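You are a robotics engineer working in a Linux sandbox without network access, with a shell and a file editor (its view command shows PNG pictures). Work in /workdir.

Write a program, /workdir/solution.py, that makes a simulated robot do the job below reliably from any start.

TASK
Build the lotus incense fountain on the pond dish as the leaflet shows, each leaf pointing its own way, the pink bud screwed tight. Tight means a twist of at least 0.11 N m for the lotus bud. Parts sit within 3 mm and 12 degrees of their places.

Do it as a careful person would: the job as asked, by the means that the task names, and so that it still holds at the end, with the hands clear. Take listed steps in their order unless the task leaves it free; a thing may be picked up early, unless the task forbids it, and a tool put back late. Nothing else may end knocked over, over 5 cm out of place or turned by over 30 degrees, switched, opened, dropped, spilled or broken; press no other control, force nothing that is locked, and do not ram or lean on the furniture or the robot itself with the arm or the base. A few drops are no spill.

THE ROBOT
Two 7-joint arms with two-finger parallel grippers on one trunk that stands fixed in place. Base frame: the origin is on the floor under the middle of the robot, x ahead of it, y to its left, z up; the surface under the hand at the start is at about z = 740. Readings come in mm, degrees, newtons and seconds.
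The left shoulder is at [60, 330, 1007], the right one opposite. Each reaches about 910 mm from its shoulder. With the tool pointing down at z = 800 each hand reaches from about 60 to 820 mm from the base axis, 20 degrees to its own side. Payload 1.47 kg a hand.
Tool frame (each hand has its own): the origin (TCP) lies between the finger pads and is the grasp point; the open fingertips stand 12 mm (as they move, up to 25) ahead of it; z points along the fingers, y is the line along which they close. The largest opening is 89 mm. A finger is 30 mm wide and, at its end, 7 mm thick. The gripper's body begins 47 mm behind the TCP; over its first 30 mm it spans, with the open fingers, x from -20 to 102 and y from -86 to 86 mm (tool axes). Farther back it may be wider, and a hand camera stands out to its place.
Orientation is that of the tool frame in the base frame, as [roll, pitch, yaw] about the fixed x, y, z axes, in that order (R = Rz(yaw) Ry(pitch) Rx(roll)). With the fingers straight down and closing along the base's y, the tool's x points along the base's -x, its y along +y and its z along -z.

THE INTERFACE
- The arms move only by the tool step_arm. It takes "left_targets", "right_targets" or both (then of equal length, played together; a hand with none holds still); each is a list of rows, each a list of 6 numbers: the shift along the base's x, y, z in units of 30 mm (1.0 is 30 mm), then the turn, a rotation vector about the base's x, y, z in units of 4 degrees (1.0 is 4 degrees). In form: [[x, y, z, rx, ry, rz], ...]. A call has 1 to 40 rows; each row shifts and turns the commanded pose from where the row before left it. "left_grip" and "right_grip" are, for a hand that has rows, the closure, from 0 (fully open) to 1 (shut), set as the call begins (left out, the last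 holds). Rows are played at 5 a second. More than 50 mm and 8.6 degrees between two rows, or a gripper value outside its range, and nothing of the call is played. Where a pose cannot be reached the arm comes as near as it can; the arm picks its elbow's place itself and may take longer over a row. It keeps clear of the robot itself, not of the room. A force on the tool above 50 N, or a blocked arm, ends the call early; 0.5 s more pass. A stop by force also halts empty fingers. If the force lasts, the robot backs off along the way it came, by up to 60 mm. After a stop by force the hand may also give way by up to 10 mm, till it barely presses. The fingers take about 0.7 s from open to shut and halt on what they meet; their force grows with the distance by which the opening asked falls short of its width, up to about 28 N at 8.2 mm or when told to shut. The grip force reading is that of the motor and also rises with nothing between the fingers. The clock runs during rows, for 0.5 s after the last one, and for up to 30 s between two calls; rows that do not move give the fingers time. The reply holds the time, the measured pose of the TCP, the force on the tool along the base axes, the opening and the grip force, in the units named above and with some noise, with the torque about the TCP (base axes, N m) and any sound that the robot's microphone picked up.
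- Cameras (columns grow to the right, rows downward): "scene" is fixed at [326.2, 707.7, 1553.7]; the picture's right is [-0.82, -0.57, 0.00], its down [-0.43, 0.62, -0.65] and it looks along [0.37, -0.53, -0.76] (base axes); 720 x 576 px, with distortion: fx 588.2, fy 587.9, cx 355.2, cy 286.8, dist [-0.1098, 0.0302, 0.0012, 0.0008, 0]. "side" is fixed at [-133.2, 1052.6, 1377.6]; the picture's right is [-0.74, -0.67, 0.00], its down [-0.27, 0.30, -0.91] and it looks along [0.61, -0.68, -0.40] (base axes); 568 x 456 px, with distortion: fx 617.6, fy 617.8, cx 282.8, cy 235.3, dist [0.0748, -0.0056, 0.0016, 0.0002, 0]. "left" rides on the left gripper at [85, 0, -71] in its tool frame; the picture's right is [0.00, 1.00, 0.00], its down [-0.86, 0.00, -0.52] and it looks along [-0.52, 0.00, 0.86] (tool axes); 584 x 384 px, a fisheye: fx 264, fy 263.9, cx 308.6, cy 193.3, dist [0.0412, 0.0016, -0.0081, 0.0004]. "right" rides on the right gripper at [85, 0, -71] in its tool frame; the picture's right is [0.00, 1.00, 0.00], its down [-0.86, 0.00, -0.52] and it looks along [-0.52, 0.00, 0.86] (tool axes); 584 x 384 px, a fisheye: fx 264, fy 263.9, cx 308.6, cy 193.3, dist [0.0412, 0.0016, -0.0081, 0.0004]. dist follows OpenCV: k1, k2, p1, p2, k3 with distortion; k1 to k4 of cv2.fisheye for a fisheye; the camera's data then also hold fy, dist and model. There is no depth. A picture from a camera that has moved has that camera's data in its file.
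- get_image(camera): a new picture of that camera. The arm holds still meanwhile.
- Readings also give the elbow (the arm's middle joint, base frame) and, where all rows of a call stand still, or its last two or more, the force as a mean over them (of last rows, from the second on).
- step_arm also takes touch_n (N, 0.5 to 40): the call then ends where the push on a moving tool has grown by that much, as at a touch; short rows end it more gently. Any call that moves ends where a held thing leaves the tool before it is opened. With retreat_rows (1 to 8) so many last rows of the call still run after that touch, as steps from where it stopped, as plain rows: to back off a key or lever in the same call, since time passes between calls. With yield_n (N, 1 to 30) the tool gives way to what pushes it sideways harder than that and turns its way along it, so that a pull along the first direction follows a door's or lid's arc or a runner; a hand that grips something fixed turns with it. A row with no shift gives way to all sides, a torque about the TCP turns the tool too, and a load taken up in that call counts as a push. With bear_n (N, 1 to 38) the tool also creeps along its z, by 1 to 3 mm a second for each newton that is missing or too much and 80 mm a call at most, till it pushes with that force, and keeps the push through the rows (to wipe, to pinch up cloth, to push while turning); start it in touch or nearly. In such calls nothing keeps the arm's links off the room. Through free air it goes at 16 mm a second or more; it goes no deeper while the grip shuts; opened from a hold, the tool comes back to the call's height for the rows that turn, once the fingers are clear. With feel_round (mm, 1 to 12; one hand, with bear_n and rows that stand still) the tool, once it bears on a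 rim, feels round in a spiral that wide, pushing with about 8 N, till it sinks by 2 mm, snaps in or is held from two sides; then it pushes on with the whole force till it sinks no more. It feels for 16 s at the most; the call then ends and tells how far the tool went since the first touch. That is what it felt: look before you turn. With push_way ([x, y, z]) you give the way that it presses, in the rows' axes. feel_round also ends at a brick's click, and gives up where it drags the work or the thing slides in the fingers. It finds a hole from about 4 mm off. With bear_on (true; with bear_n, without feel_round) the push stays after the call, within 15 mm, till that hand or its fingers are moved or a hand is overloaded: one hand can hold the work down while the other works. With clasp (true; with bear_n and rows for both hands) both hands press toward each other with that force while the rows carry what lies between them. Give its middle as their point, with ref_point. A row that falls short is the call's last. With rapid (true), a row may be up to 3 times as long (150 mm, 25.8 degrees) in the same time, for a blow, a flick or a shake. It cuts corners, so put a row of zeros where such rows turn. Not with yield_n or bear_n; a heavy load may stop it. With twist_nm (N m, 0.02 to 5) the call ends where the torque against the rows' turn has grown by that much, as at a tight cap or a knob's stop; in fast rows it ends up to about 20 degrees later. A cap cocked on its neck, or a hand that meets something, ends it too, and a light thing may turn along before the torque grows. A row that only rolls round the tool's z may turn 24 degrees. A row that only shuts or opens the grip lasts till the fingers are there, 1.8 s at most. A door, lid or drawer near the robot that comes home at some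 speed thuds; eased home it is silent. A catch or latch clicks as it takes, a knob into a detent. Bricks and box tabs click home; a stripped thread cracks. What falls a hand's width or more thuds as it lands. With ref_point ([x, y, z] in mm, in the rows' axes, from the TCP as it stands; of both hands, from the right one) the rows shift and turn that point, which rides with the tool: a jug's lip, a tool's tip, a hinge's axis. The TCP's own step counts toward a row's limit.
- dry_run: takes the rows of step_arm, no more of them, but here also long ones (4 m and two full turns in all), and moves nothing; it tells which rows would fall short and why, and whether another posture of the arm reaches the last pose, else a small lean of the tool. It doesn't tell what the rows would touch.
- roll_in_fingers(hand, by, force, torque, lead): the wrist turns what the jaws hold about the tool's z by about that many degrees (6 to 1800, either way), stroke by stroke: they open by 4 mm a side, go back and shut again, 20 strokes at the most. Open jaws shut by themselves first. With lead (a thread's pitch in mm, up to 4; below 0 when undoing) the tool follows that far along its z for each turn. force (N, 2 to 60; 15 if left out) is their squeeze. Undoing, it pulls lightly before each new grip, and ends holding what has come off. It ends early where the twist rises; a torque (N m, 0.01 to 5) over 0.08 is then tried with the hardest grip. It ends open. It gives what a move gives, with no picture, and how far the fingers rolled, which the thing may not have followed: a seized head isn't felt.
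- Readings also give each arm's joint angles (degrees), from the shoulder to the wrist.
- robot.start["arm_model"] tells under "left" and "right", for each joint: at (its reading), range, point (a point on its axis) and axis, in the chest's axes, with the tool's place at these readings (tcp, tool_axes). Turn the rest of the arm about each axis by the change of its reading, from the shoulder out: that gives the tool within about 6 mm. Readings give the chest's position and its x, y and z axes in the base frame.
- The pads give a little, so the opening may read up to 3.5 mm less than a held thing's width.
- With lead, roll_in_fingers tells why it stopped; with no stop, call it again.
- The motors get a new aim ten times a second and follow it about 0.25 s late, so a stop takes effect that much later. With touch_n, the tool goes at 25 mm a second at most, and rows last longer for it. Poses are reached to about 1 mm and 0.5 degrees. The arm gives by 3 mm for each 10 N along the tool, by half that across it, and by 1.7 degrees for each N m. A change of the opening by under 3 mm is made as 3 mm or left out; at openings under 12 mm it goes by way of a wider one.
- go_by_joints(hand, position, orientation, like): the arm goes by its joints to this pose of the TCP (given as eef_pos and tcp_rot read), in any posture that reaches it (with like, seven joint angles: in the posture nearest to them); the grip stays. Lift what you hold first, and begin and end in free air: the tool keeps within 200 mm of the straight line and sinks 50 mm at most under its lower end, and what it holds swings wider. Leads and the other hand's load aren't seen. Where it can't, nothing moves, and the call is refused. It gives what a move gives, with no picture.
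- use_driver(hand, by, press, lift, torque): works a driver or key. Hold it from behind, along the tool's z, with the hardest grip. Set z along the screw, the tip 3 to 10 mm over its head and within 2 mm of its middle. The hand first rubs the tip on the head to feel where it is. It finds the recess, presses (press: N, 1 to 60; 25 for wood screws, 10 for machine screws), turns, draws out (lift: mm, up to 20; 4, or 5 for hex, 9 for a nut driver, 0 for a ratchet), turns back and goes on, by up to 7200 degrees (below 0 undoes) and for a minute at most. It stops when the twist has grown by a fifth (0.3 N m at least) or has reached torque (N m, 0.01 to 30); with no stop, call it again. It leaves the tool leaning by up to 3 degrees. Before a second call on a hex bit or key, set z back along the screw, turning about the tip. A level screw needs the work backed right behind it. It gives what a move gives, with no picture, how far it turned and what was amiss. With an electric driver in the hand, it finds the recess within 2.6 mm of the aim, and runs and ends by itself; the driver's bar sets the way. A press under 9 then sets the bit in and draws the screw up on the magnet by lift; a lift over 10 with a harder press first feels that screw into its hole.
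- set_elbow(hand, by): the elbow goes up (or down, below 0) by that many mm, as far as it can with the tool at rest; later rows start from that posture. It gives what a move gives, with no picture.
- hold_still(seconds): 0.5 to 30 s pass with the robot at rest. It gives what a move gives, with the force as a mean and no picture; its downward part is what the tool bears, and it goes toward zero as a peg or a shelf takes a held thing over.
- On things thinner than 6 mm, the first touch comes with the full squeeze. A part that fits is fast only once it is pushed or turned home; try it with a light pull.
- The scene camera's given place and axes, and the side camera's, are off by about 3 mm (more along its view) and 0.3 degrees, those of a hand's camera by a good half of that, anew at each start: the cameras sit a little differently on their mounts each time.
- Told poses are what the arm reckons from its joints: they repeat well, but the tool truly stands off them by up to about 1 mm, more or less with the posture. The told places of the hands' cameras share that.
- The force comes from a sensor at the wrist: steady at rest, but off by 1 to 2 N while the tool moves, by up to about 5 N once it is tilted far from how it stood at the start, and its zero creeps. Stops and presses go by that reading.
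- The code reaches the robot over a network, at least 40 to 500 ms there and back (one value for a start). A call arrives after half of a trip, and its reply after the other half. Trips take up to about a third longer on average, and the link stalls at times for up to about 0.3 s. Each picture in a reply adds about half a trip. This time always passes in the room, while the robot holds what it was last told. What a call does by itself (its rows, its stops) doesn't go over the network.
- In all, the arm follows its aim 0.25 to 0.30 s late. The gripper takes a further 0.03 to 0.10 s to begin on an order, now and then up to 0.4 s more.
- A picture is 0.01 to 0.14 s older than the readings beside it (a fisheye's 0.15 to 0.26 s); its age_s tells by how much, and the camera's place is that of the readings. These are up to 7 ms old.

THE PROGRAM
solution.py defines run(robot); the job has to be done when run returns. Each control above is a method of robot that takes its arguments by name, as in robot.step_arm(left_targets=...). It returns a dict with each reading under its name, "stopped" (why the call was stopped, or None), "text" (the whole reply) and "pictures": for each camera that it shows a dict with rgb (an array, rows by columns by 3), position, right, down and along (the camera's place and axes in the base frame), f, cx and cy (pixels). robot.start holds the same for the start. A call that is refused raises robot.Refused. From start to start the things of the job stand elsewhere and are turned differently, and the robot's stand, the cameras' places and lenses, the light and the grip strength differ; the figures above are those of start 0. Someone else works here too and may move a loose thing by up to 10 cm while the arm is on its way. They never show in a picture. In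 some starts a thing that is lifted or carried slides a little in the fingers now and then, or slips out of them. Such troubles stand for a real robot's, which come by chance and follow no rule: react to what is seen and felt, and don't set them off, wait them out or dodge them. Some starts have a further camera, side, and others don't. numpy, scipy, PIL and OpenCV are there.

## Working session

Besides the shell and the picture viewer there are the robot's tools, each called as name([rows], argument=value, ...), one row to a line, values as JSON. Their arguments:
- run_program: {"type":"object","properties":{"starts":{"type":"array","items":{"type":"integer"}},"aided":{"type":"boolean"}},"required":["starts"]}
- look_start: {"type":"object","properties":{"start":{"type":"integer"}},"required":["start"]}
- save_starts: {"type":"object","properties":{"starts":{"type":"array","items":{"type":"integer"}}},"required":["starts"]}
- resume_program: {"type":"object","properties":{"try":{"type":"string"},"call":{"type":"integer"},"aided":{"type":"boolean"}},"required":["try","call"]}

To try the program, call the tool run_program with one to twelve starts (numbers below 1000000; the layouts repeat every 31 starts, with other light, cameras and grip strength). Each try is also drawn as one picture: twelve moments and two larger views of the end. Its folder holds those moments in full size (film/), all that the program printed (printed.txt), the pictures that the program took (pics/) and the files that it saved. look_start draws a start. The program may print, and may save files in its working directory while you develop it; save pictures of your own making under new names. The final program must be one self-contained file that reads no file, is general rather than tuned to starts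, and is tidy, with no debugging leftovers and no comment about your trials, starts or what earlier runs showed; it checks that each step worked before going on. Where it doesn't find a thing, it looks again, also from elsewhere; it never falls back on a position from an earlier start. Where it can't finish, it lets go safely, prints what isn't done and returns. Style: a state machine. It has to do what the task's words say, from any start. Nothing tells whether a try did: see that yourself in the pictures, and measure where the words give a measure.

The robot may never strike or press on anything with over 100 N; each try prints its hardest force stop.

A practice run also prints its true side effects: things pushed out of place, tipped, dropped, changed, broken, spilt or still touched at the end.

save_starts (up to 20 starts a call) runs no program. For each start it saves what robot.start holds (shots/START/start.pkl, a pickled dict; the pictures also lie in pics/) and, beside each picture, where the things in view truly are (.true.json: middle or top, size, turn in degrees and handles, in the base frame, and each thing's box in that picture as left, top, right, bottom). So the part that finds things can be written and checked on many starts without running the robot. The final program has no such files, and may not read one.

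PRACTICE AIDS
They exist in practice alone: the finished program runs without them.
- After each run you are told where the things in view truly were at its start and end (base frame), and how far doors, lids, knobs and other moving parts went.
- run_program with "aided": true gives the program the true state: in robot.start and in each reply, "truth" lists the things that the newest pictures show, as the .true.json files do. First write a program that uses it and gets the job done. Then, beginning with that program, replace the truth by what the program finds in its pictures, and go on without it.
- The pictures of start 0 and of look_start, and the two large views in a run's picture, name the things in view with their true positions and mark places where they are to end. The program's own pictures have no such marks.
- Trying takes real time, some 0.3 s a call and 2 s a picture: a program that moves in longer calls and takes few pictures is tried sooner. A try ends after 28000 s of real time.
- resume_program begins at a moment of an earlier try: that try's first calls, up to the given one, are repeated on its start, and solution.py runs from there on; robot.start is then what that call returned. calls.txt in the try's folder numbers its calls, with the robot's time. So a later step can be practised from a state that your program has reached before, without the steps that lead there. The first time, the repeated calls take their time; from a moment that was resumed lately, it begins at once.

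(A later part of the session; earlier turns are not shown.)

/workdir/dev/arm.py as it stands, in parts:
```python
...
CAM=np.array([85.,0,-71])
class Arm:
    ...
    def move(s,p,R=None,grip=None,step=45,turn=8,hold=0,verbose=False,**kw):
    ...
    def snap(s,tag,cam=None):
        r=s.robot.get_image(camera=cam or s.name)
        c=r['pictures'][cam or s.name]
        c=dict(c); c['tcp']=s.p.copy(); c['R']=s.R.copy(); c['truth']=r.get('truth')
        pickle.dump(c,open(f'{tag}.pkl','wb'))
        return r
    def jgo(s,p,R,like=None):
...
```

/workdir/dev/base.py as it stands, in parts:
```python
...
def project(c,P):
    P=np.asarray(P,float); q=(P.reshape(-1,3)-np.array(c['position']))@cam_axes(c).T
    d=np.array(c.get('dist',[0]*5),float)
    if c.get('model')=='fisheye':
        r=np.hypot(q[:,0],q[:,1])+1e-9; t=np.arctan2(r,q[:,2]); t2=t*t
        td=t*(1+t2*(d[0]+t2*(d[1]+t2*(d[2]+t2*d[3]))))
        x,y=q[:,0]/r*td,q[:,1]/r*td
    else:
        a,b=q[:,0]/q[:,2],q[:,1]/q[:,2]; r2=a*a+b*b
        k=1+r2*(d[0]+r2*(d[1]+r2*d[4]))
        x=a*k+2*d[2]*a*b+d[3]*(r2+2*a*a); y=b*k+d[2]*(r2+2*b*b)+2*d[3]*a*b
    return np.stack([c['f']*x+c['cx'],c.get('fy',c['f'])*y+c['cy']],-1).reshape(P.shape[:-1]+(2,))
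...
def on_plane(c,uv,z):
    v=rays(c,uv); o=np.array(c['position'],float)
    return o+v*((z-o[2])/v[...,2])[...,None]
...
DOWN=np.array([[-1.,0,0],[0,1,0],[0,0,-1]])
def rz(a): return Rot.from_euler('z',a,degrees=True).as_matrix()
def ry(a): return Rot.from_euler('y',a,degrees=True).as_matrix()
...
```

View /workdir/tmp/m.png

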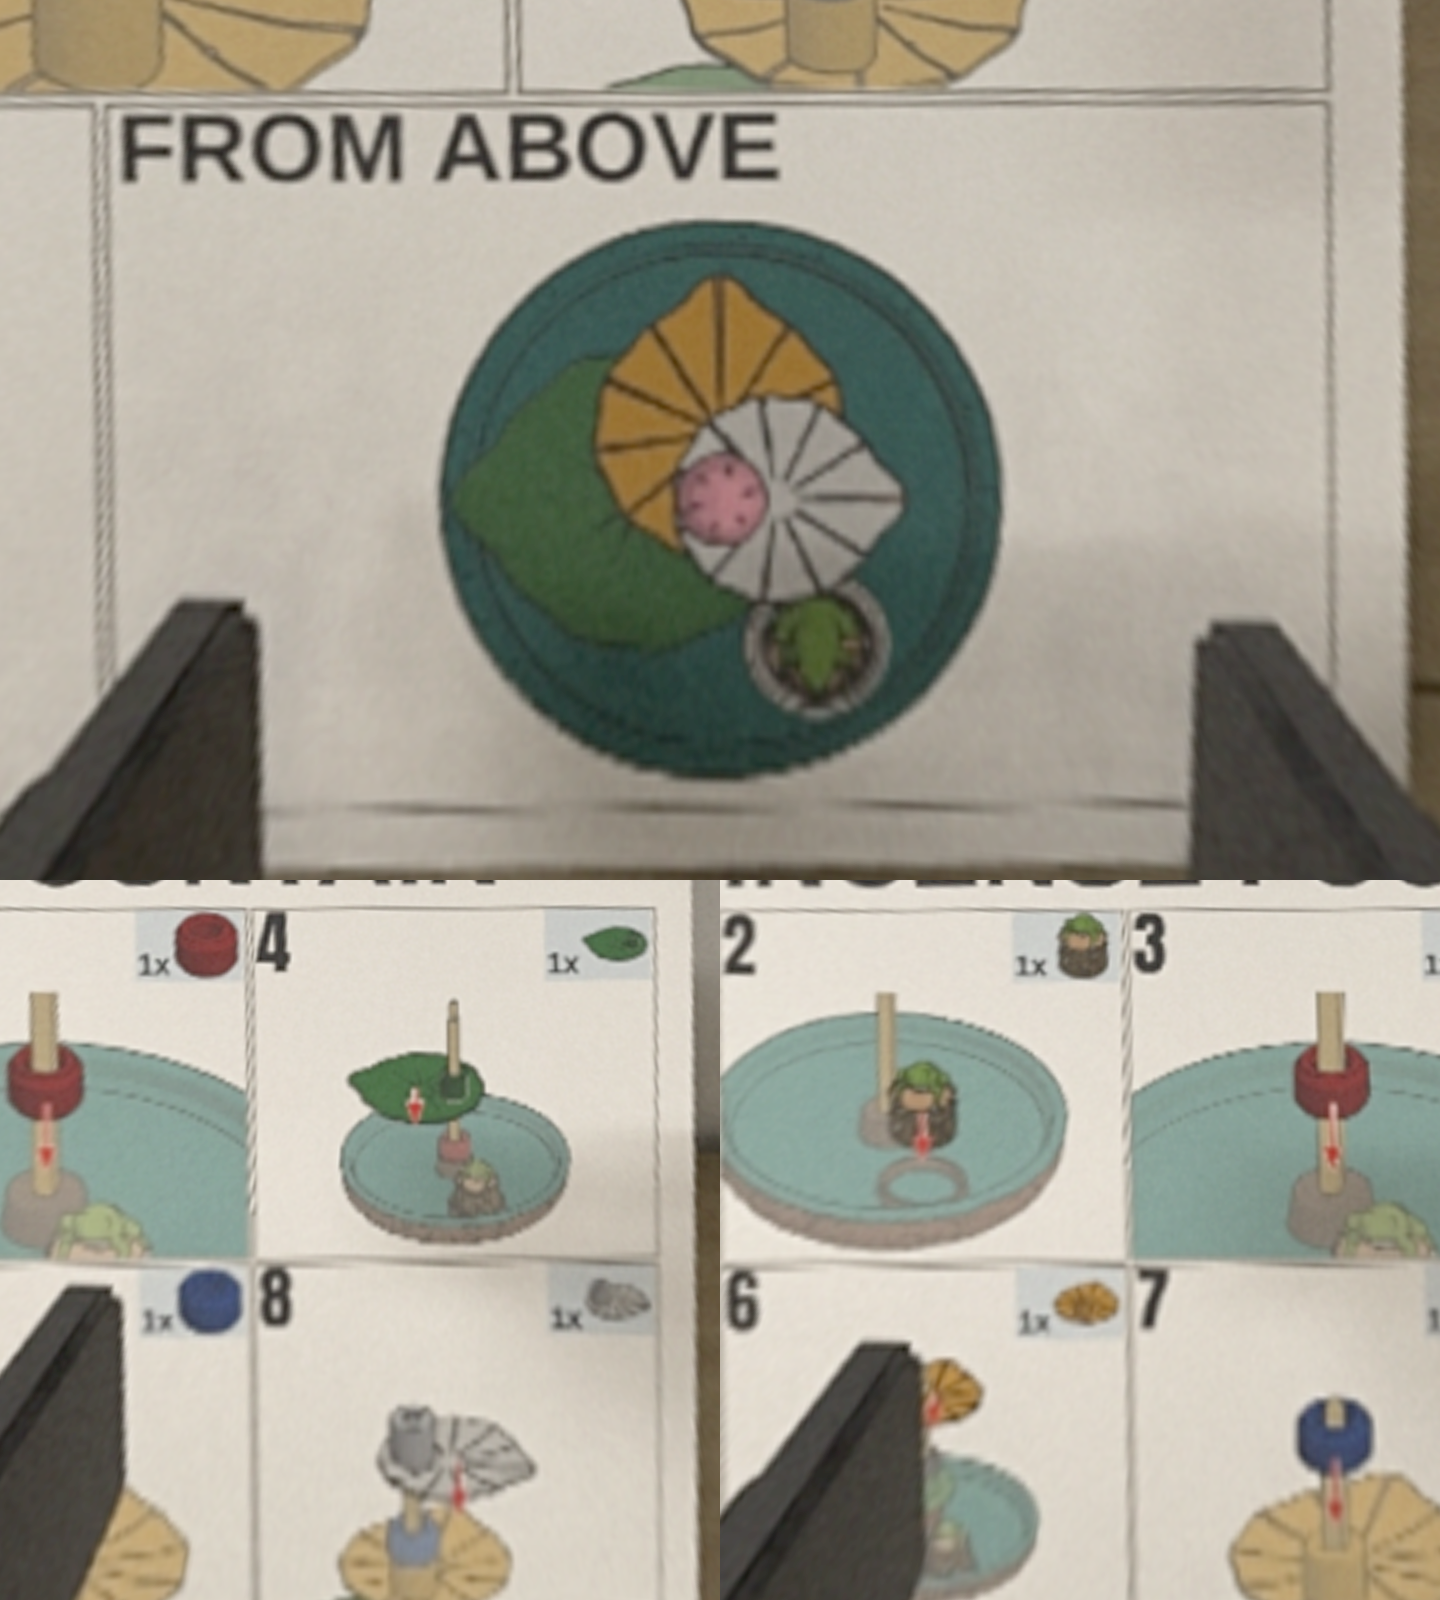

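```bash
cd /workdir; cat > dev/e3.py <<'E'
def look(A,tag,P,yaw,elev,dist,j=False):
    # camera looks at P from azimuth yaw (view direction), elevation elev
    v=rz(yaw)@np.array([math.cos(math.radians(elev)),0,-math.sin(math.radians(elev))])
    tilt={90:-15,55:0,20:18}[elev]
    R=rz(yaw)@ry(-tilt)@DOWN
    p=np.array(P)-v*dist-R@CAM
    if j:
        A.move([A.p[0],A.p[1],990])
        A.jgo([p[0],p[1],990],R)
    A.move(p,R,hold=2)
    A.snap(tag)
def run(robot):
    L=Arm(robot,'left');Rr=Arm(robot,'right')
    T={t['name']:t for t in robot.start['truth']}
    L.jgo([400,500,1050],rz(90)@DOWN)
    for A,n,yaws in ((Rr,'pond frog',(100,-70,-160)),(Rr,'red bead',(90,)),(Rr,'yellow lotus leaf',(117,-153)),(L,'white lotus leaf',(-50,-140)),(L,'green lotus leaf',(85,175)),(L,'lotus bud',(43,133,-137)),(L,'black bead',(180,))):
        if n=='white lotus leaf':
            Rr.move([Rr.p[0],Rr.p[1],990]);Rr.jgo([400,-400,1050],rz(90)@DOWN)
        for y in yaws:
            P=T[n]['centre'];tag=n.split()[0]+f'_{y}'
            look(A,tag+'_top',P,y,90,100,True)
            look(A,tag+'_mid',P,y,55,115)
            look(A,tag+'_low',np.array(P)+[0,0,15],y,20,85)
    L.move([L.p[0],L.p[1],990])
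    for y in (-60,-140):
        look(L,f'tip_{y}_top',[610,20,910],y,90,100,True)
        look(L,f'tip_{y}_mid',[610,20,910],y,55,115)
        look(L,f'tip_{y}_low',[610,20,905],y,20,85)
    L.move([L.p[0],L.p[1],1000])
    L.jgo([500,300,1000],rz(-90)@ry(-45)@DOWN)
    Rr.jgo([480,-50,1000],rz(180)@DOWN)
    R=rz(-90)@ry(-59)@DOWN
    L.move(np.array([480,220,1060])-R@CAM,R,hold=2)
    L.snap('grip0');pickle.dump((Rr.p,Rr.R),open('gp0.pkl','wb'))
    Rr.move(Rr.p,grip=0.73,hold=4)
    L.snap('grip1')
    Rr.move(Rr.p,rz(90)@DOWN,hold=2)
    L.snap('grip2');pickle.dump((Rr.p,Rr.R),open('gp2.pkl','wb'))
    Rr.move(Rr.p,grip=0.5,hold=4)
    L.snap('grip3')
    Rr.move(Rr.p,grip=0,hold=4)
    L.snap('grip4')
E
cat dev/base.py dev/kin.py dev/arm.py dev/e3.py > solution.py
```

```text
(no output)
```

run_program(starts=[4], aided=true)

```text
start 4: the program ran to its end; ended at 208 s after 145 calls; force stops 0; side effects: none; picture: runs/005_start4/film.png
truly, at the start (base frame, mm): pond frog middle [636.0, -175.0, 762.0], turned -67.0 degrees; red bead middle [490.0, -124.0, 748.0], turned 162.0 degrees; green lotus leaf middle [605.0, 348.0, 753.0], turned 85.0 degrees; black bead middle [664.0, 206.0, 748.0], turned 106.0 degrees; yellow lotus leaf middle [379.0, -24.0, 753.0], turned 117.0 degrees; blue bead middle [477.0, 5.0, 748.0], turned 59.0 degrees; white lotus leaf middle [560.0, 211.0, 753.0], turned -140.0 degrees; lotus bud middle [389.0, 339.0, 754.0], turned 43.0 degrees; pond dish middle [610.0, 20.0, 828.0], turned -90.0 degrees
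truly, at the end (base frame, mm): pond frog middle [636.0, -175.0, 762.0], turned -67.0 degrees; red bead middle [490.0, -124.0, 748.0], turned 162.0 degrees; green lotus leaf middle [602.0, 357.0, 754.0], turned 85.0 degrees; black bead middle [664.0, 206.0, 748.0], turned 106.0 degrees; yellow lotus leaf middle [379.0, -24.0, 753.0], turned 117.0 degrees; blue bead middle [477.0, 5.0, 748.0], turned 59.0 degrees; white lotus leaf middle [560.0, 211.0, 753.0], turned -140.0 degrees; lotus bud middle [389.0, 339.0, 754.0], turned 43.0 degrees; pond dish middle [610.0, 20.0, 828.0], turned -90.0 degrees; leaflet middle [849.0, 25.0, 873.0], turned -89.0 degrees
 -0.02, -0.01] gap 88.8 0.1 q [ 31  63  -9  24   4 103 117] None []
left t 178.5 aim [619.5   3.5 933.2] at [619.4   3.3 933.3] rot err 0.1 F [-0.1, -0.3, 0.0] T [0.05, -0.02, -0.01] gap 88.8 0.1 q [ 38  38 -12  69   8  73 146] None []
left t 180.4 aim [6.215e+02 2.000e-01 8.928e+02] at [621.3   1.  892.1] rot err 0.3 F [0.1, 0.0, 0.0] T [0.02, 0.0, 0.0] gap 88.8 0.0 q [ 34  29  -7  95  20  42 135] None []
left t 182.0 aim [621.3   1.  990. ] at [621.    1.4 990.3] rot err 0.1 F [0.0, -0.2, -0.4] T [0.02, -0.02, -0.01] gap 88.8 0.0 q [ 34  24  -9  87  16  56 139] None []
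left J t 184.0 aim [561.2 -21.  990. ] at [561.6 -21.1 990. ] like [ 40  25   0  81 -16  72  85] [0.] q [ 42  25  -2  81 -15  72  84] None
left t 185.5 aim [561.2 -21.  919.4] at [561.1 -21.3 919.6] rot err 0.1 F [-0.2, 0.0, 0.0] T [0.01, -0.02, -0.02] gap 88.8 0.1 q [ 42  28  -2  89 -16  62  87] None []
left t 187.3 aim [595.4   7.8 933.2] at [595.6   7.7 933.1] rot err 0.4 F [0.1, -0.2, 0.0] T [0.04, 0.01, 0.0] gap 88.8 0.2 q [30 32  2 78 -1 69 71] None []
left t 189.3 aim [592.5   5.3 892.8] at [592.8   6.  893.1] rot err 0.2 F [0.0, -0.2, -0.3] T [0.05, -0.02, -0.01] gap 88.8 0.2 q [21 41  6 71 12 76 62] None []
left t 190.9 aim [ 592.8    6.  1000. ] at [592.1   5.8 999.6] rot err 0.1 F [-0.4, -0.1, 0.0] T [0.03, -0.06, 0.0] gap 88.8 0.0 q [22 40  7 56 12 92 66] None []
left J t 193.1 aim [ 500  300 1000] at [ 499.7  300.8 1000.1] like [-17   1   0 118  43  81  58] [0.] q [-10   1  -7 118  43  81  58] None
right J t 194.9 aim [ 480  -50 1000] at [480.  -48.5 999.4] like [ 34   6   0 105   0  70  34] [0.] q [ 26   6   8 105  -1  70  34] None
left t 197.0 aim [ 480.   115.4 1096.3] at [ 480.5  114.2 1096.3] rot err 0.5 F [-0.4, 0.0, -0.2] T [0.04, -0.06, 0.03] gap 88.8 0.1 q [  0 -10   3 122  62  77  72] None []
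right t 199.6 aim [480.  -48.5 999.4] at [ 480.4  -49.6 1000. ] rot err 0.2 F [0.2, 0.0, 0.3] T [0.0, 0.03, 0.01] gap 23.7 0.0 q [ 26   6   8 105  -1  70  34] None []
right t 203.3 aim [ 480.4  -49.6 1000. ] at [ 480.1  -49.5 1000. ] rot err 0.3 F [-0.1, 0.2, 0.4] T [-0.03, -0.01, 0.01] gap 23.7 0.0 q [ 29   6   5 105   0  70 124] None []
right t 205.4 aim [ 480.1  -49.5 1000. ] at [ 480.2  -49.5 1000.1] rot err 0.1 F [-0.1, 0.1, 0.3] T [-0.02, 0.0, 0.01] gap 44.7 0.1 q [ 29   6   5 105   0  70 124] None []
right t 207.8 aim [ 480.2  -49.5 1000.1] at [ 480.2  -49.5 1000.1] rot err 0.0 F [-0.1, 0.1, 0.2] T [-0.03, -0.01, 0.01] gap 88.8 0.2 q [ 29   6   5 105   0  70 124] None []
```

```bash
cd /workdir; grep -c refused runs/005_start4/printed.txt; cat > dev/viz.py <<'E'
import sys;sys.path.insert(0,'/workdir/dev')
from base import *
import pickle,glob,json,os
np.set_printoptions(suppress=True,precision=2,linewidth=170)
def zoom(c,P,half,n=400,grid=True,gain=170):
    """virtual pinhole view at P, up = world z (or +x if from top)"""
    P=np.array(P,float);v=P-c['position'];v/=np.linalg.norm(v)
    upw=np.array([0,0,1.]) if abs(v[2])<.97 else np.array([1.,0,0])
    r=np.cross(v,upw);r/=np.linalg.norm(r);u=np.cross(r,v)
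    a=(np.arange(n)-n/2+.5)*2*half/n
    W=P+r*a[None,:,None]-u*a[:,None,None]
    uv=project(c,W).astype(np.float32)
    im=cv2.remap(np.ascontiguousarray(c['rgb']),uv[...,0],uv[...,1],cv2.INTER_CUBIC)[...,::-1]
    im=np.ascontiguousarray((255*(im/gain).clip(0,1)**.75).astype(np.uint8))
    if grid:
        for t in np.arange(-(half//5)*5,half,5):
            k=int(round(n/2+t*n/2/half));l=10 if t%10==0 else 5
            if t==0:l=16
            cv2.line(im,(k,0),(k,l),(0,255,255));cv2.line(im,(0,k),(l,k),(0,255,255))
    def to(Q):
        Q=np.array(Q,float)-c['position'];d=np.linalg.norm(P-c['position']);s=d/(Q@v)
        return np.stack([n/2-.5+(Q@r)*s*n/2/half,n/2-.5-(Q@u)*s*n/2/half],-1)
    return im,to
def label(im,t):
    cv2.putText(im,str(t),(4,im.shape[0]-6),0,.5,(255,255,255),1,cv2.LINE_AA);return im
def sheet(ims,cols,f='/workdir/tmp/m.png'):
    ims=list(ims)
    while len(ims)%cols: ims.append(np.zeros_like(ims[0]))
    cv2.imwrite(f,np.vstack([np.hstack(ims[i:i+cols]) for i in range(0,len(ims),cols)]))
def poly(im,pts,col=(255,0,255),closed=True):
    cv2.polylines(im,[np.round(np.array(pts)*16).astype(np.int32)],closed,col,1,cv2.LINE_AA,4)
def dots(im,pts,col=(255,0,255)):
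    for p in np.array(pts).reshape(-1,2):
        if np.all(np.abs(p)<1e4): cv2.circle(im,tuple(int(v) for v in np.round(p*16)),14,col,-1,cv2.LINE_AA,4)
def ld(f): return pickle.load(open(f,'rb'))
E
cat > /tmp/a.py <<'E'
import sys;sys.path.insert(0,'dev')
from viz import *
D='runs/005_start4/'
ims=[]
for v in('top','mid','low'):
  for tag,P,h in [('pond_100',[636,-175,765],30),('pond_-70',[636,-175,765],30),('pond_-160',[636,-175,765],30),('red_90',[490,-124,748],20)]:
    ims.append(label(zoom(ld(D+f'{tag}_{v}.pkl'),P,h)[0],tag+v))
sheet(ims,4)
ims=[]
for v in('top','mid','low'):
  for tag,P,h in [('yellow_117',[379,-24,753],55),('yellow_-153',[379,-24,753],55),('white_-50',[560,211,753],50),('green_175',[603,353,753],65)]:
    ims.append(label(zoom(ld(D+f'{tag}_{v}.pkl'),P,h)[0],tag+v))
sheet(ims,4,'tmp/m2.png')
ims=[]
for v in('top','mid','low'):
  for tag,P,h in [('lotus_43',[389,339,754],25),('lotus_133',[389,339,754],25),('lotus_-137',[389,339,754],25),('tip_-60',[610,20,905],25),('tip_-140',[610,20,905],25)]:
    ims.append(label(zoom(ld(D+f'{tag}_{v}.pkl'),P,h,340)[0],tag+v))
sheet(ims,5,'tmp/m3.png')
E
python3 /tmp/a.py
```

```text
1
```

View /workdir/tmp/m.png

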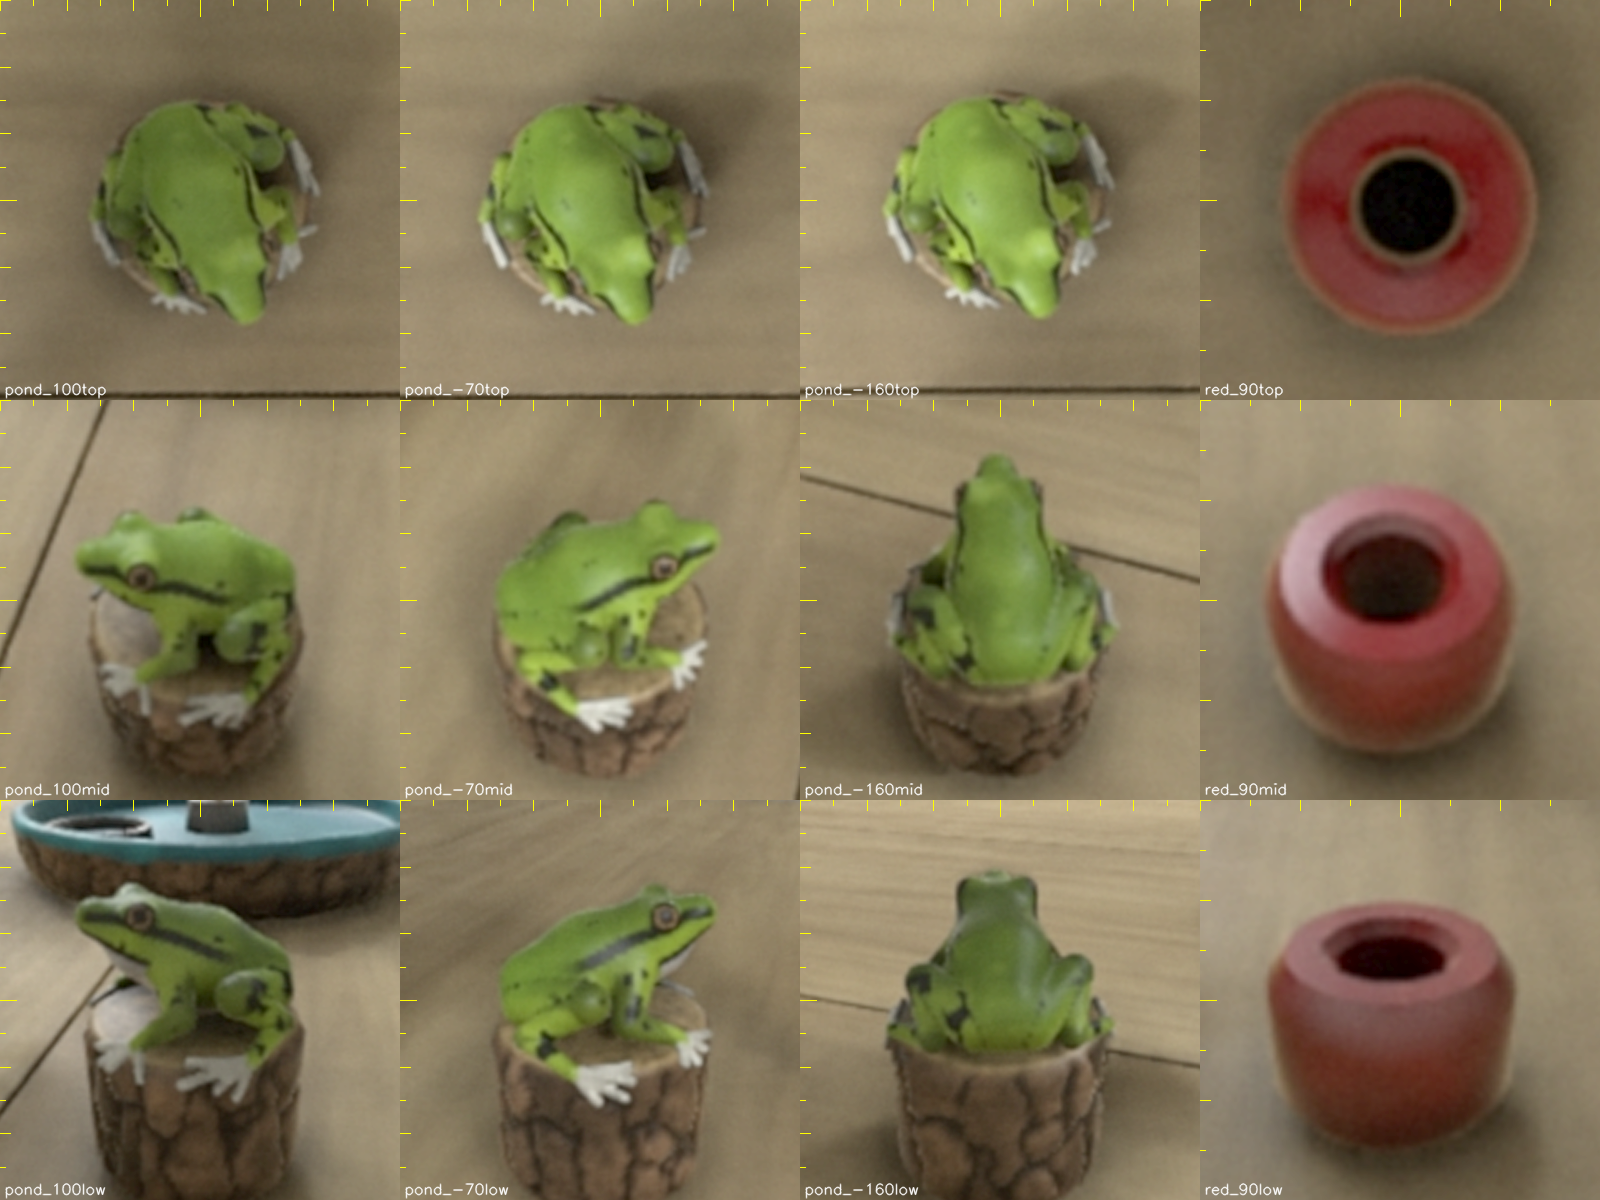

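View /workdir/tmp/m2.png

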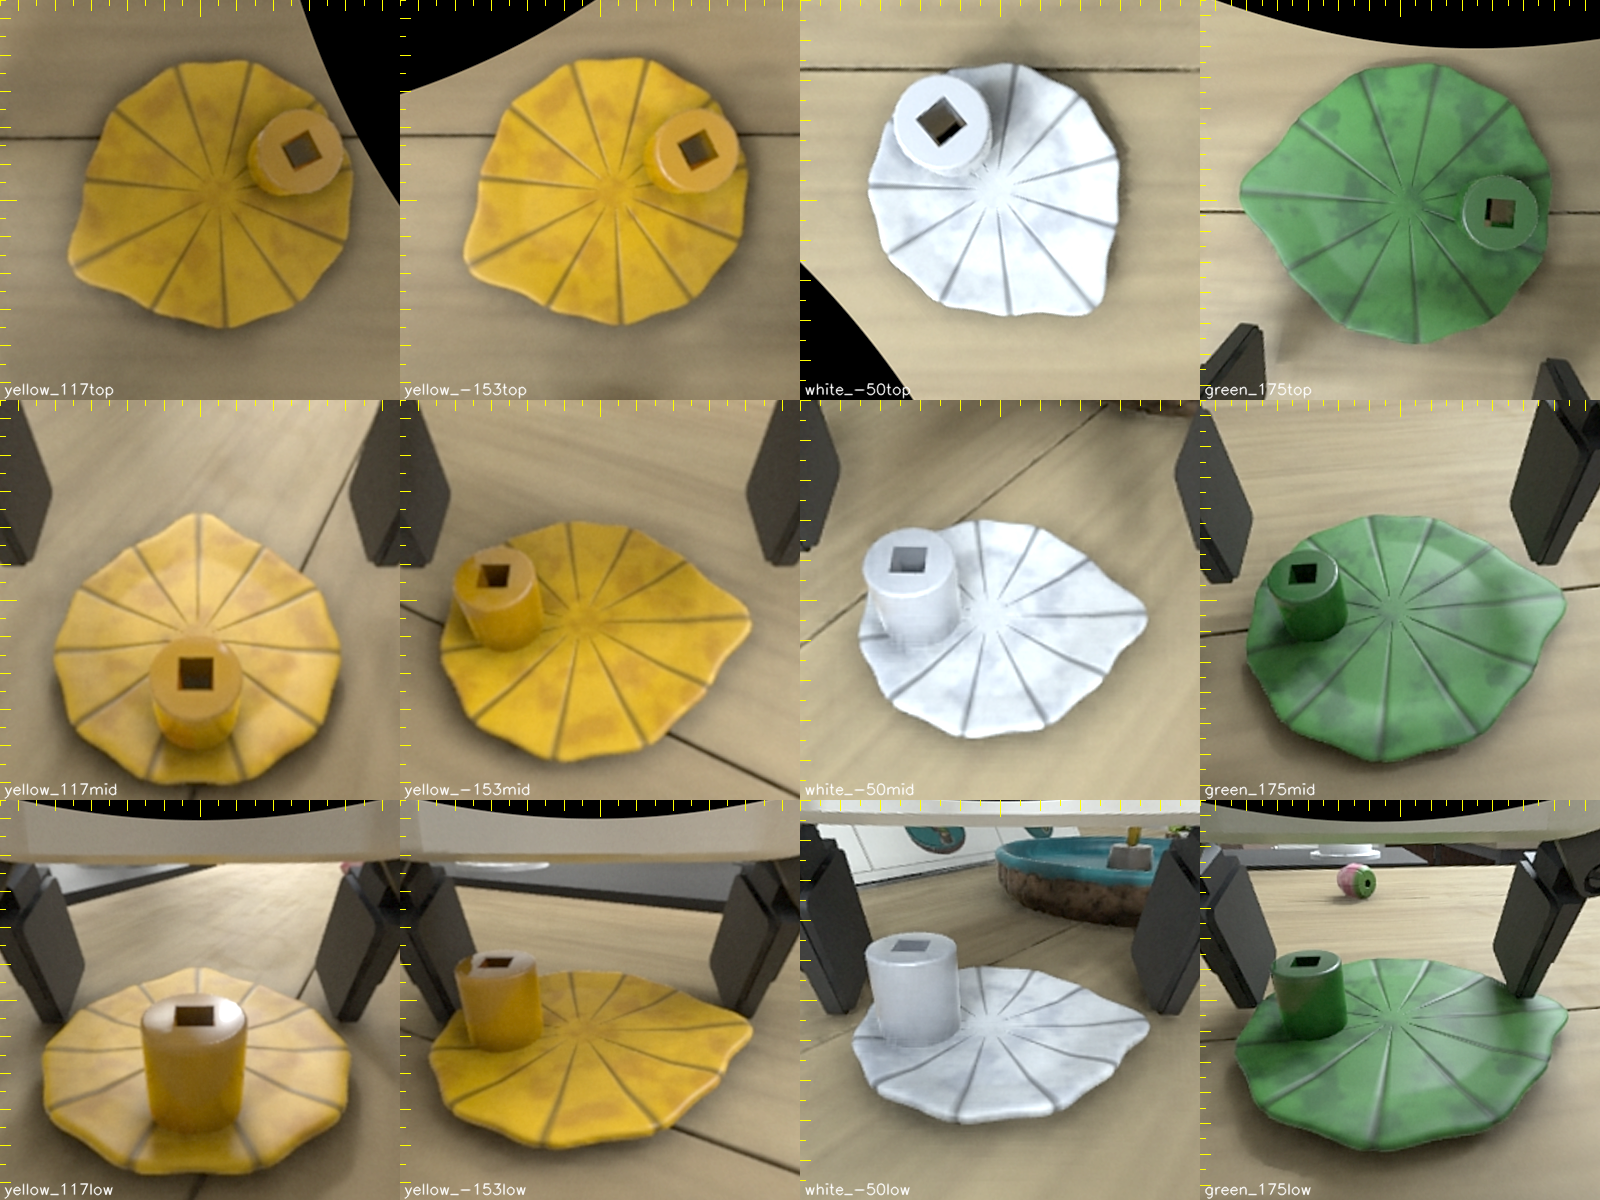

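View /workdir/tmp/m3.png

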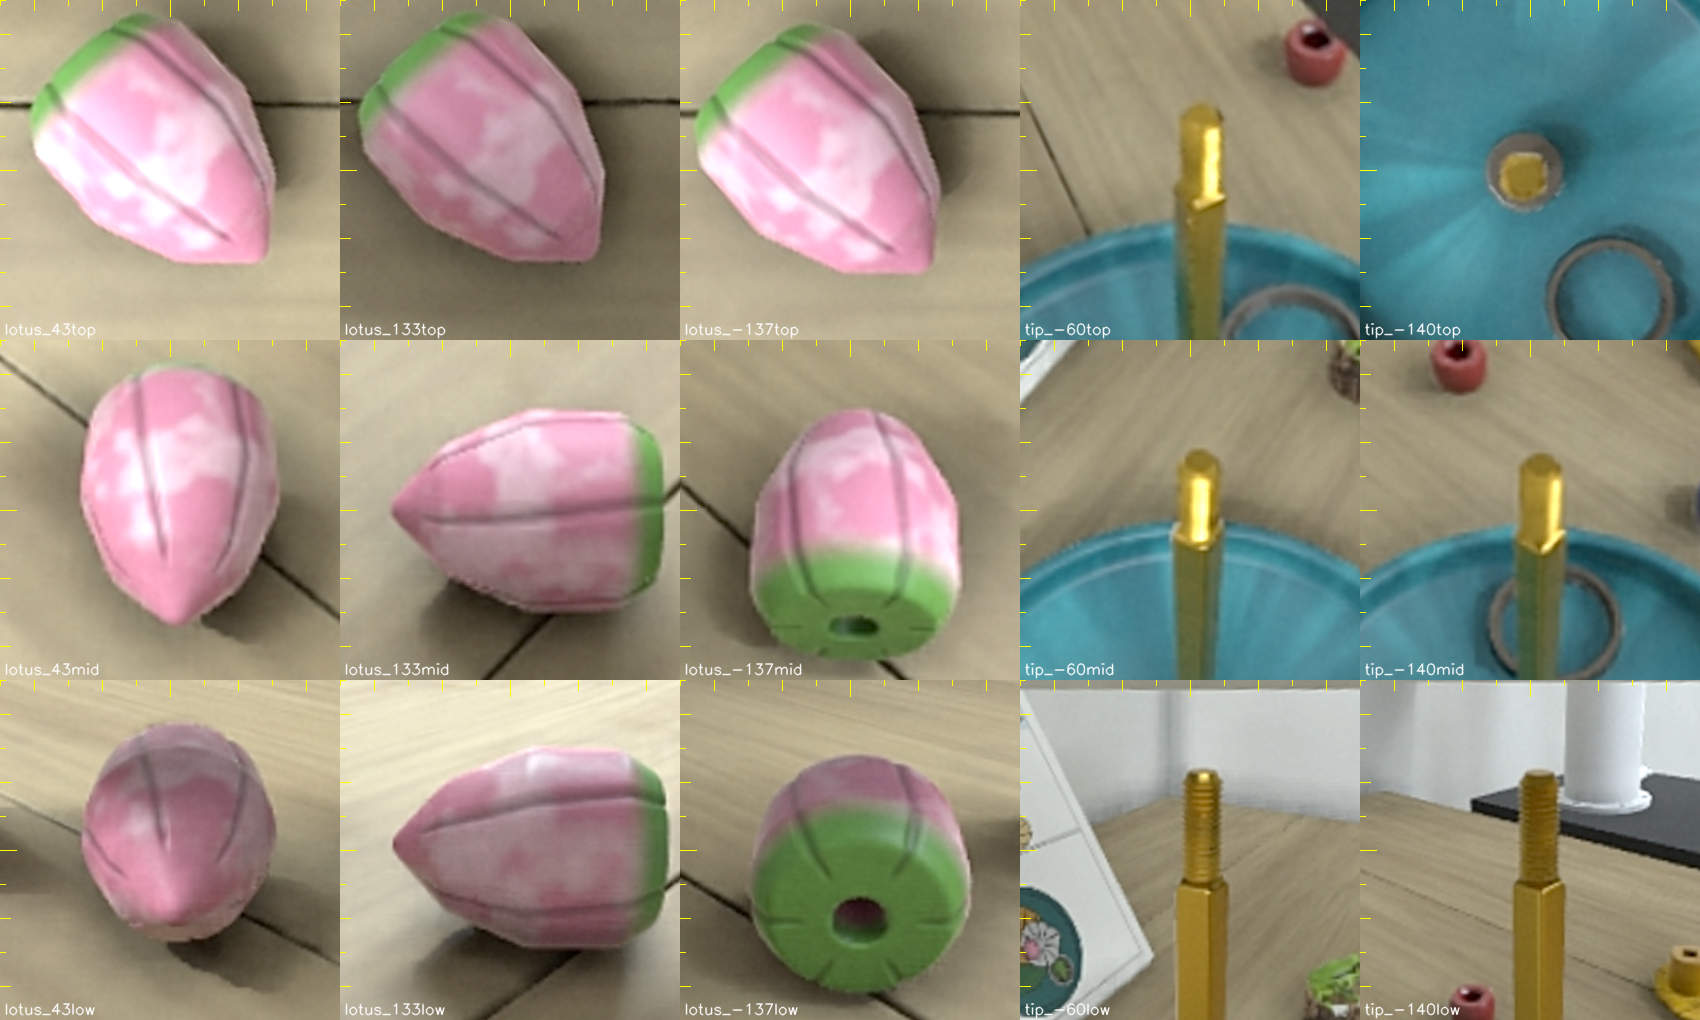

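```bash
cd /workdir; cat > /tmp/a.py <<'E'
import sys;sys.path.insert(0,'dev')
from viz import *
D='runs/005_start4/'
ims=[]
for k,g,ax in ((1,0,0),(2,2,1),(4,2,1)):
    c=ld(D+f'grip{k}.pkl');p,R=ld(D+f'gp{g}.pkl')
    lo=-130 if ax==0 else -140
    Z,X=np.meshgrid(np.arange(-260,50,.5),np.arange(lo,lo+280,.5),indexing='ij')
    W=p+R[:,ax]*X[...,None]+R[:,2]*Z[...,None]
    uv=project(c,W).astype(np.float32)
    im=cv2.remap(np.ascontiguousarray(c['rgb']),uv[...,0],uv[...,1],cv2.INTER_CUBIC)[...,::-1]
    im=np.ascontiguousarray((255*(im/220).clip(0,1)**.65).astype(np.uint8))
    o=im.copy()
    for z in range(-260,50,20):
        cv2.line(o,(0,(z+260)*2),(560,(z+260)*2),(0,255,255));cv2.putText(im,str(z),(0,(z+260)*2),0,.4,(0,0,255));cv2.putText(o,str(z),(0,(z+260)*2),0,.4,(0,0,255))
    for x in range(-120,160,20):
        cv2.line(o,((x-lo)*2,0),((x-lo)*2,620),(0,255,255));cv2.putText(im,str(x),((x-lo)*2,612),0,.4,(0,0,255));cv2.putText(o,str(x),((x-lo)*2,612),0,.4,(0,0,255))
    ims.append(cv2.addWeighted(im,.75,o,.25,0));print(R.T@(c['position']-p))
sheet(ims,3)
E
python3 /tmp/a.py
```

```text
[   0.93 -267.69  -60.97]
[-268.8     1.61  -59.9 ]
[-268.8     1.61  -59.9 ]
```

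View /workdir/tmp/m.png

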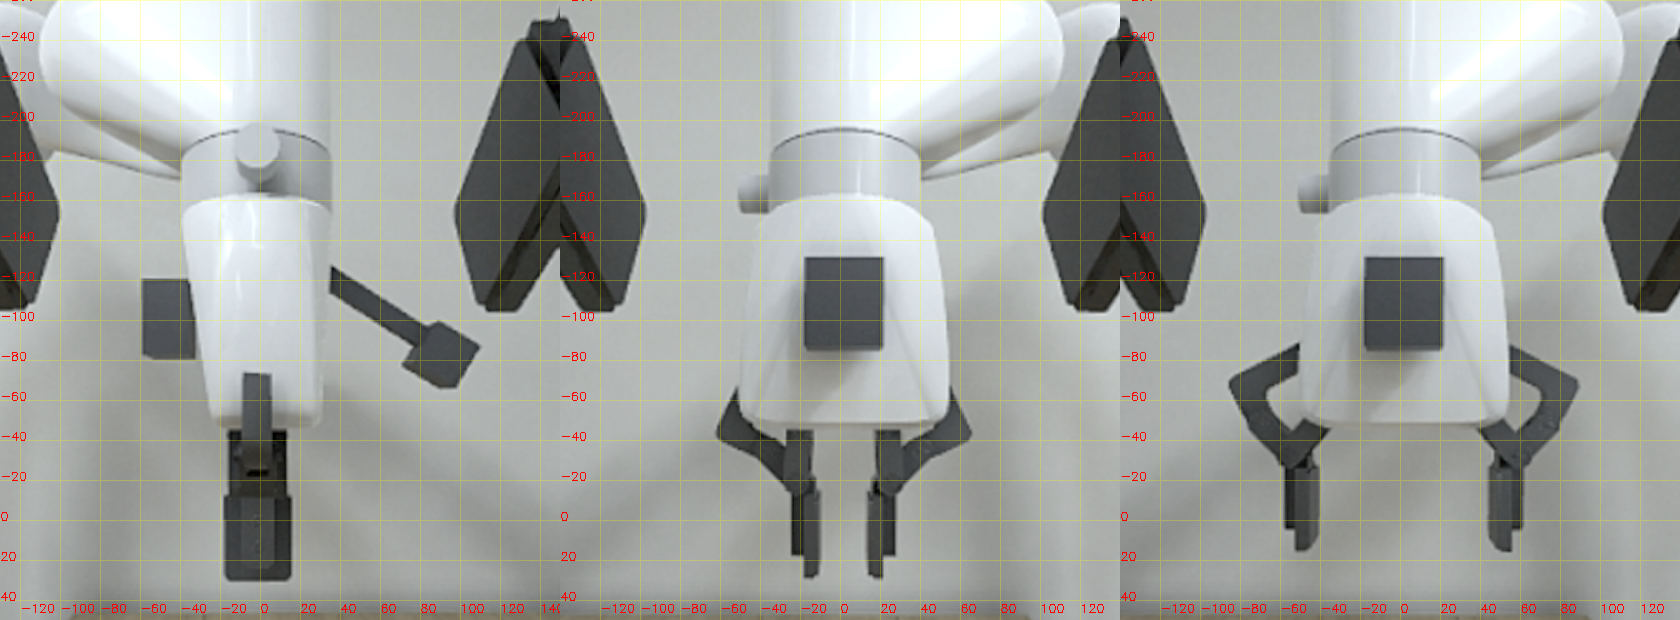

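```bash
cd /workdir; cat > /tmp/a.py <<'E'
import sys;sys.path.insert(0,'dev')
from viz import *
ims=[];dish={}
for s in range(31):
    st=ld(f'shots/{s}/start.pkl');P=st['pictures']
    c=P['scene'];hsv=cv2.cvtColor(c['rgb'],cv2.COLOR_RGB2HSV)
    m=((abs(hsv[...,0].astype(int)-93)<10)&(hsv[...,1]>110)&(hsv[...,2]>25)).astype(np.uint8)
    n,l,stt,cen=cv2.connectedComponentsWithStats(m);k=1+stt[1:,4].argmax()
    d=on_plane(c,cen[k],758);d=np.array([610+50*round((d[0]-610)/50),20+50*round((d[1]-20)/50)]);dish[s]=d.tolist()
    n=np.array([-.866,0,.5]);up=np.array([.5,0,.866]);o=np.array([d[0]+160,d[1],742.])
    V,Y=np.meshgrid(np.arange(330,-30,-1.5),np.arange(262,-262,-1.5),indexing='ij')
    W=o+up*V[...,None]+np.array([0,1,0])*Y[...,None]
    def q(c):
        v=c['position']-(o+up*150);return (v@n)/np.linalg.norm(v)**2*c['f']
    c=max((P['scene'],P['side']),key=q)
    uv=project(c,W).astype(np.float32)
    ims.append(label(np.ascontiguousarray(cv2.remap(c['rgb'],uv[...,0],uv[...,1],cv2.INTER_CUBIC)[...,::-1]),s))
sheet(ims,5);print(dish);json.dump(dish,open('dev/dish.json','w'))
ims=[]
for s in range(6):
    c=ld(f'shots/{s}/start.pkl')['pictures']['left']
    im=cv2.resize(c['rgb'][215:345,120:500,::-1],None,fx=2.3,fy=2.3,interpolation=cv2.INTER_CUBIC)
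    im=np.ascontiguousarray((255*(im/200).clip(0,1)**.6).astype(np.uint8))
    cv2.line(im,(0,45),(900,45),(0,255,255));cv2.line(im,(220,0),(220,300),(0,255,255))
    ims.append(im)
sheet(ims,2,'tmp/m2.png')
E
python3 /tmp/a.py
```

```text
{0: [660, 70], 1: [610, -30], 2: [660, 20], 3: [610, -130], 4: [610, 20], 5: [710, 70], 6: [610, 20], 7: [610, 20], 8: [610, 70], 9: [610, 70], 10: [710, 70], 11: [710, 20], 12: [660, -30], 13: [710, 120], 14: [710, 120], 15: [610, -30], 16: [660, -80], 17: [660, -80], 18: [610, 70], 19: [660, 20], 20: [660, -30], 21: [660, -30], 22: [660, -80], 23: [610, -30], 24: [610, 120], 25: [610, 70], 26: [760, 20], 27: [710, 70], 28: [610, -80], 29: [610, -30], 30: [610, 70]}
```

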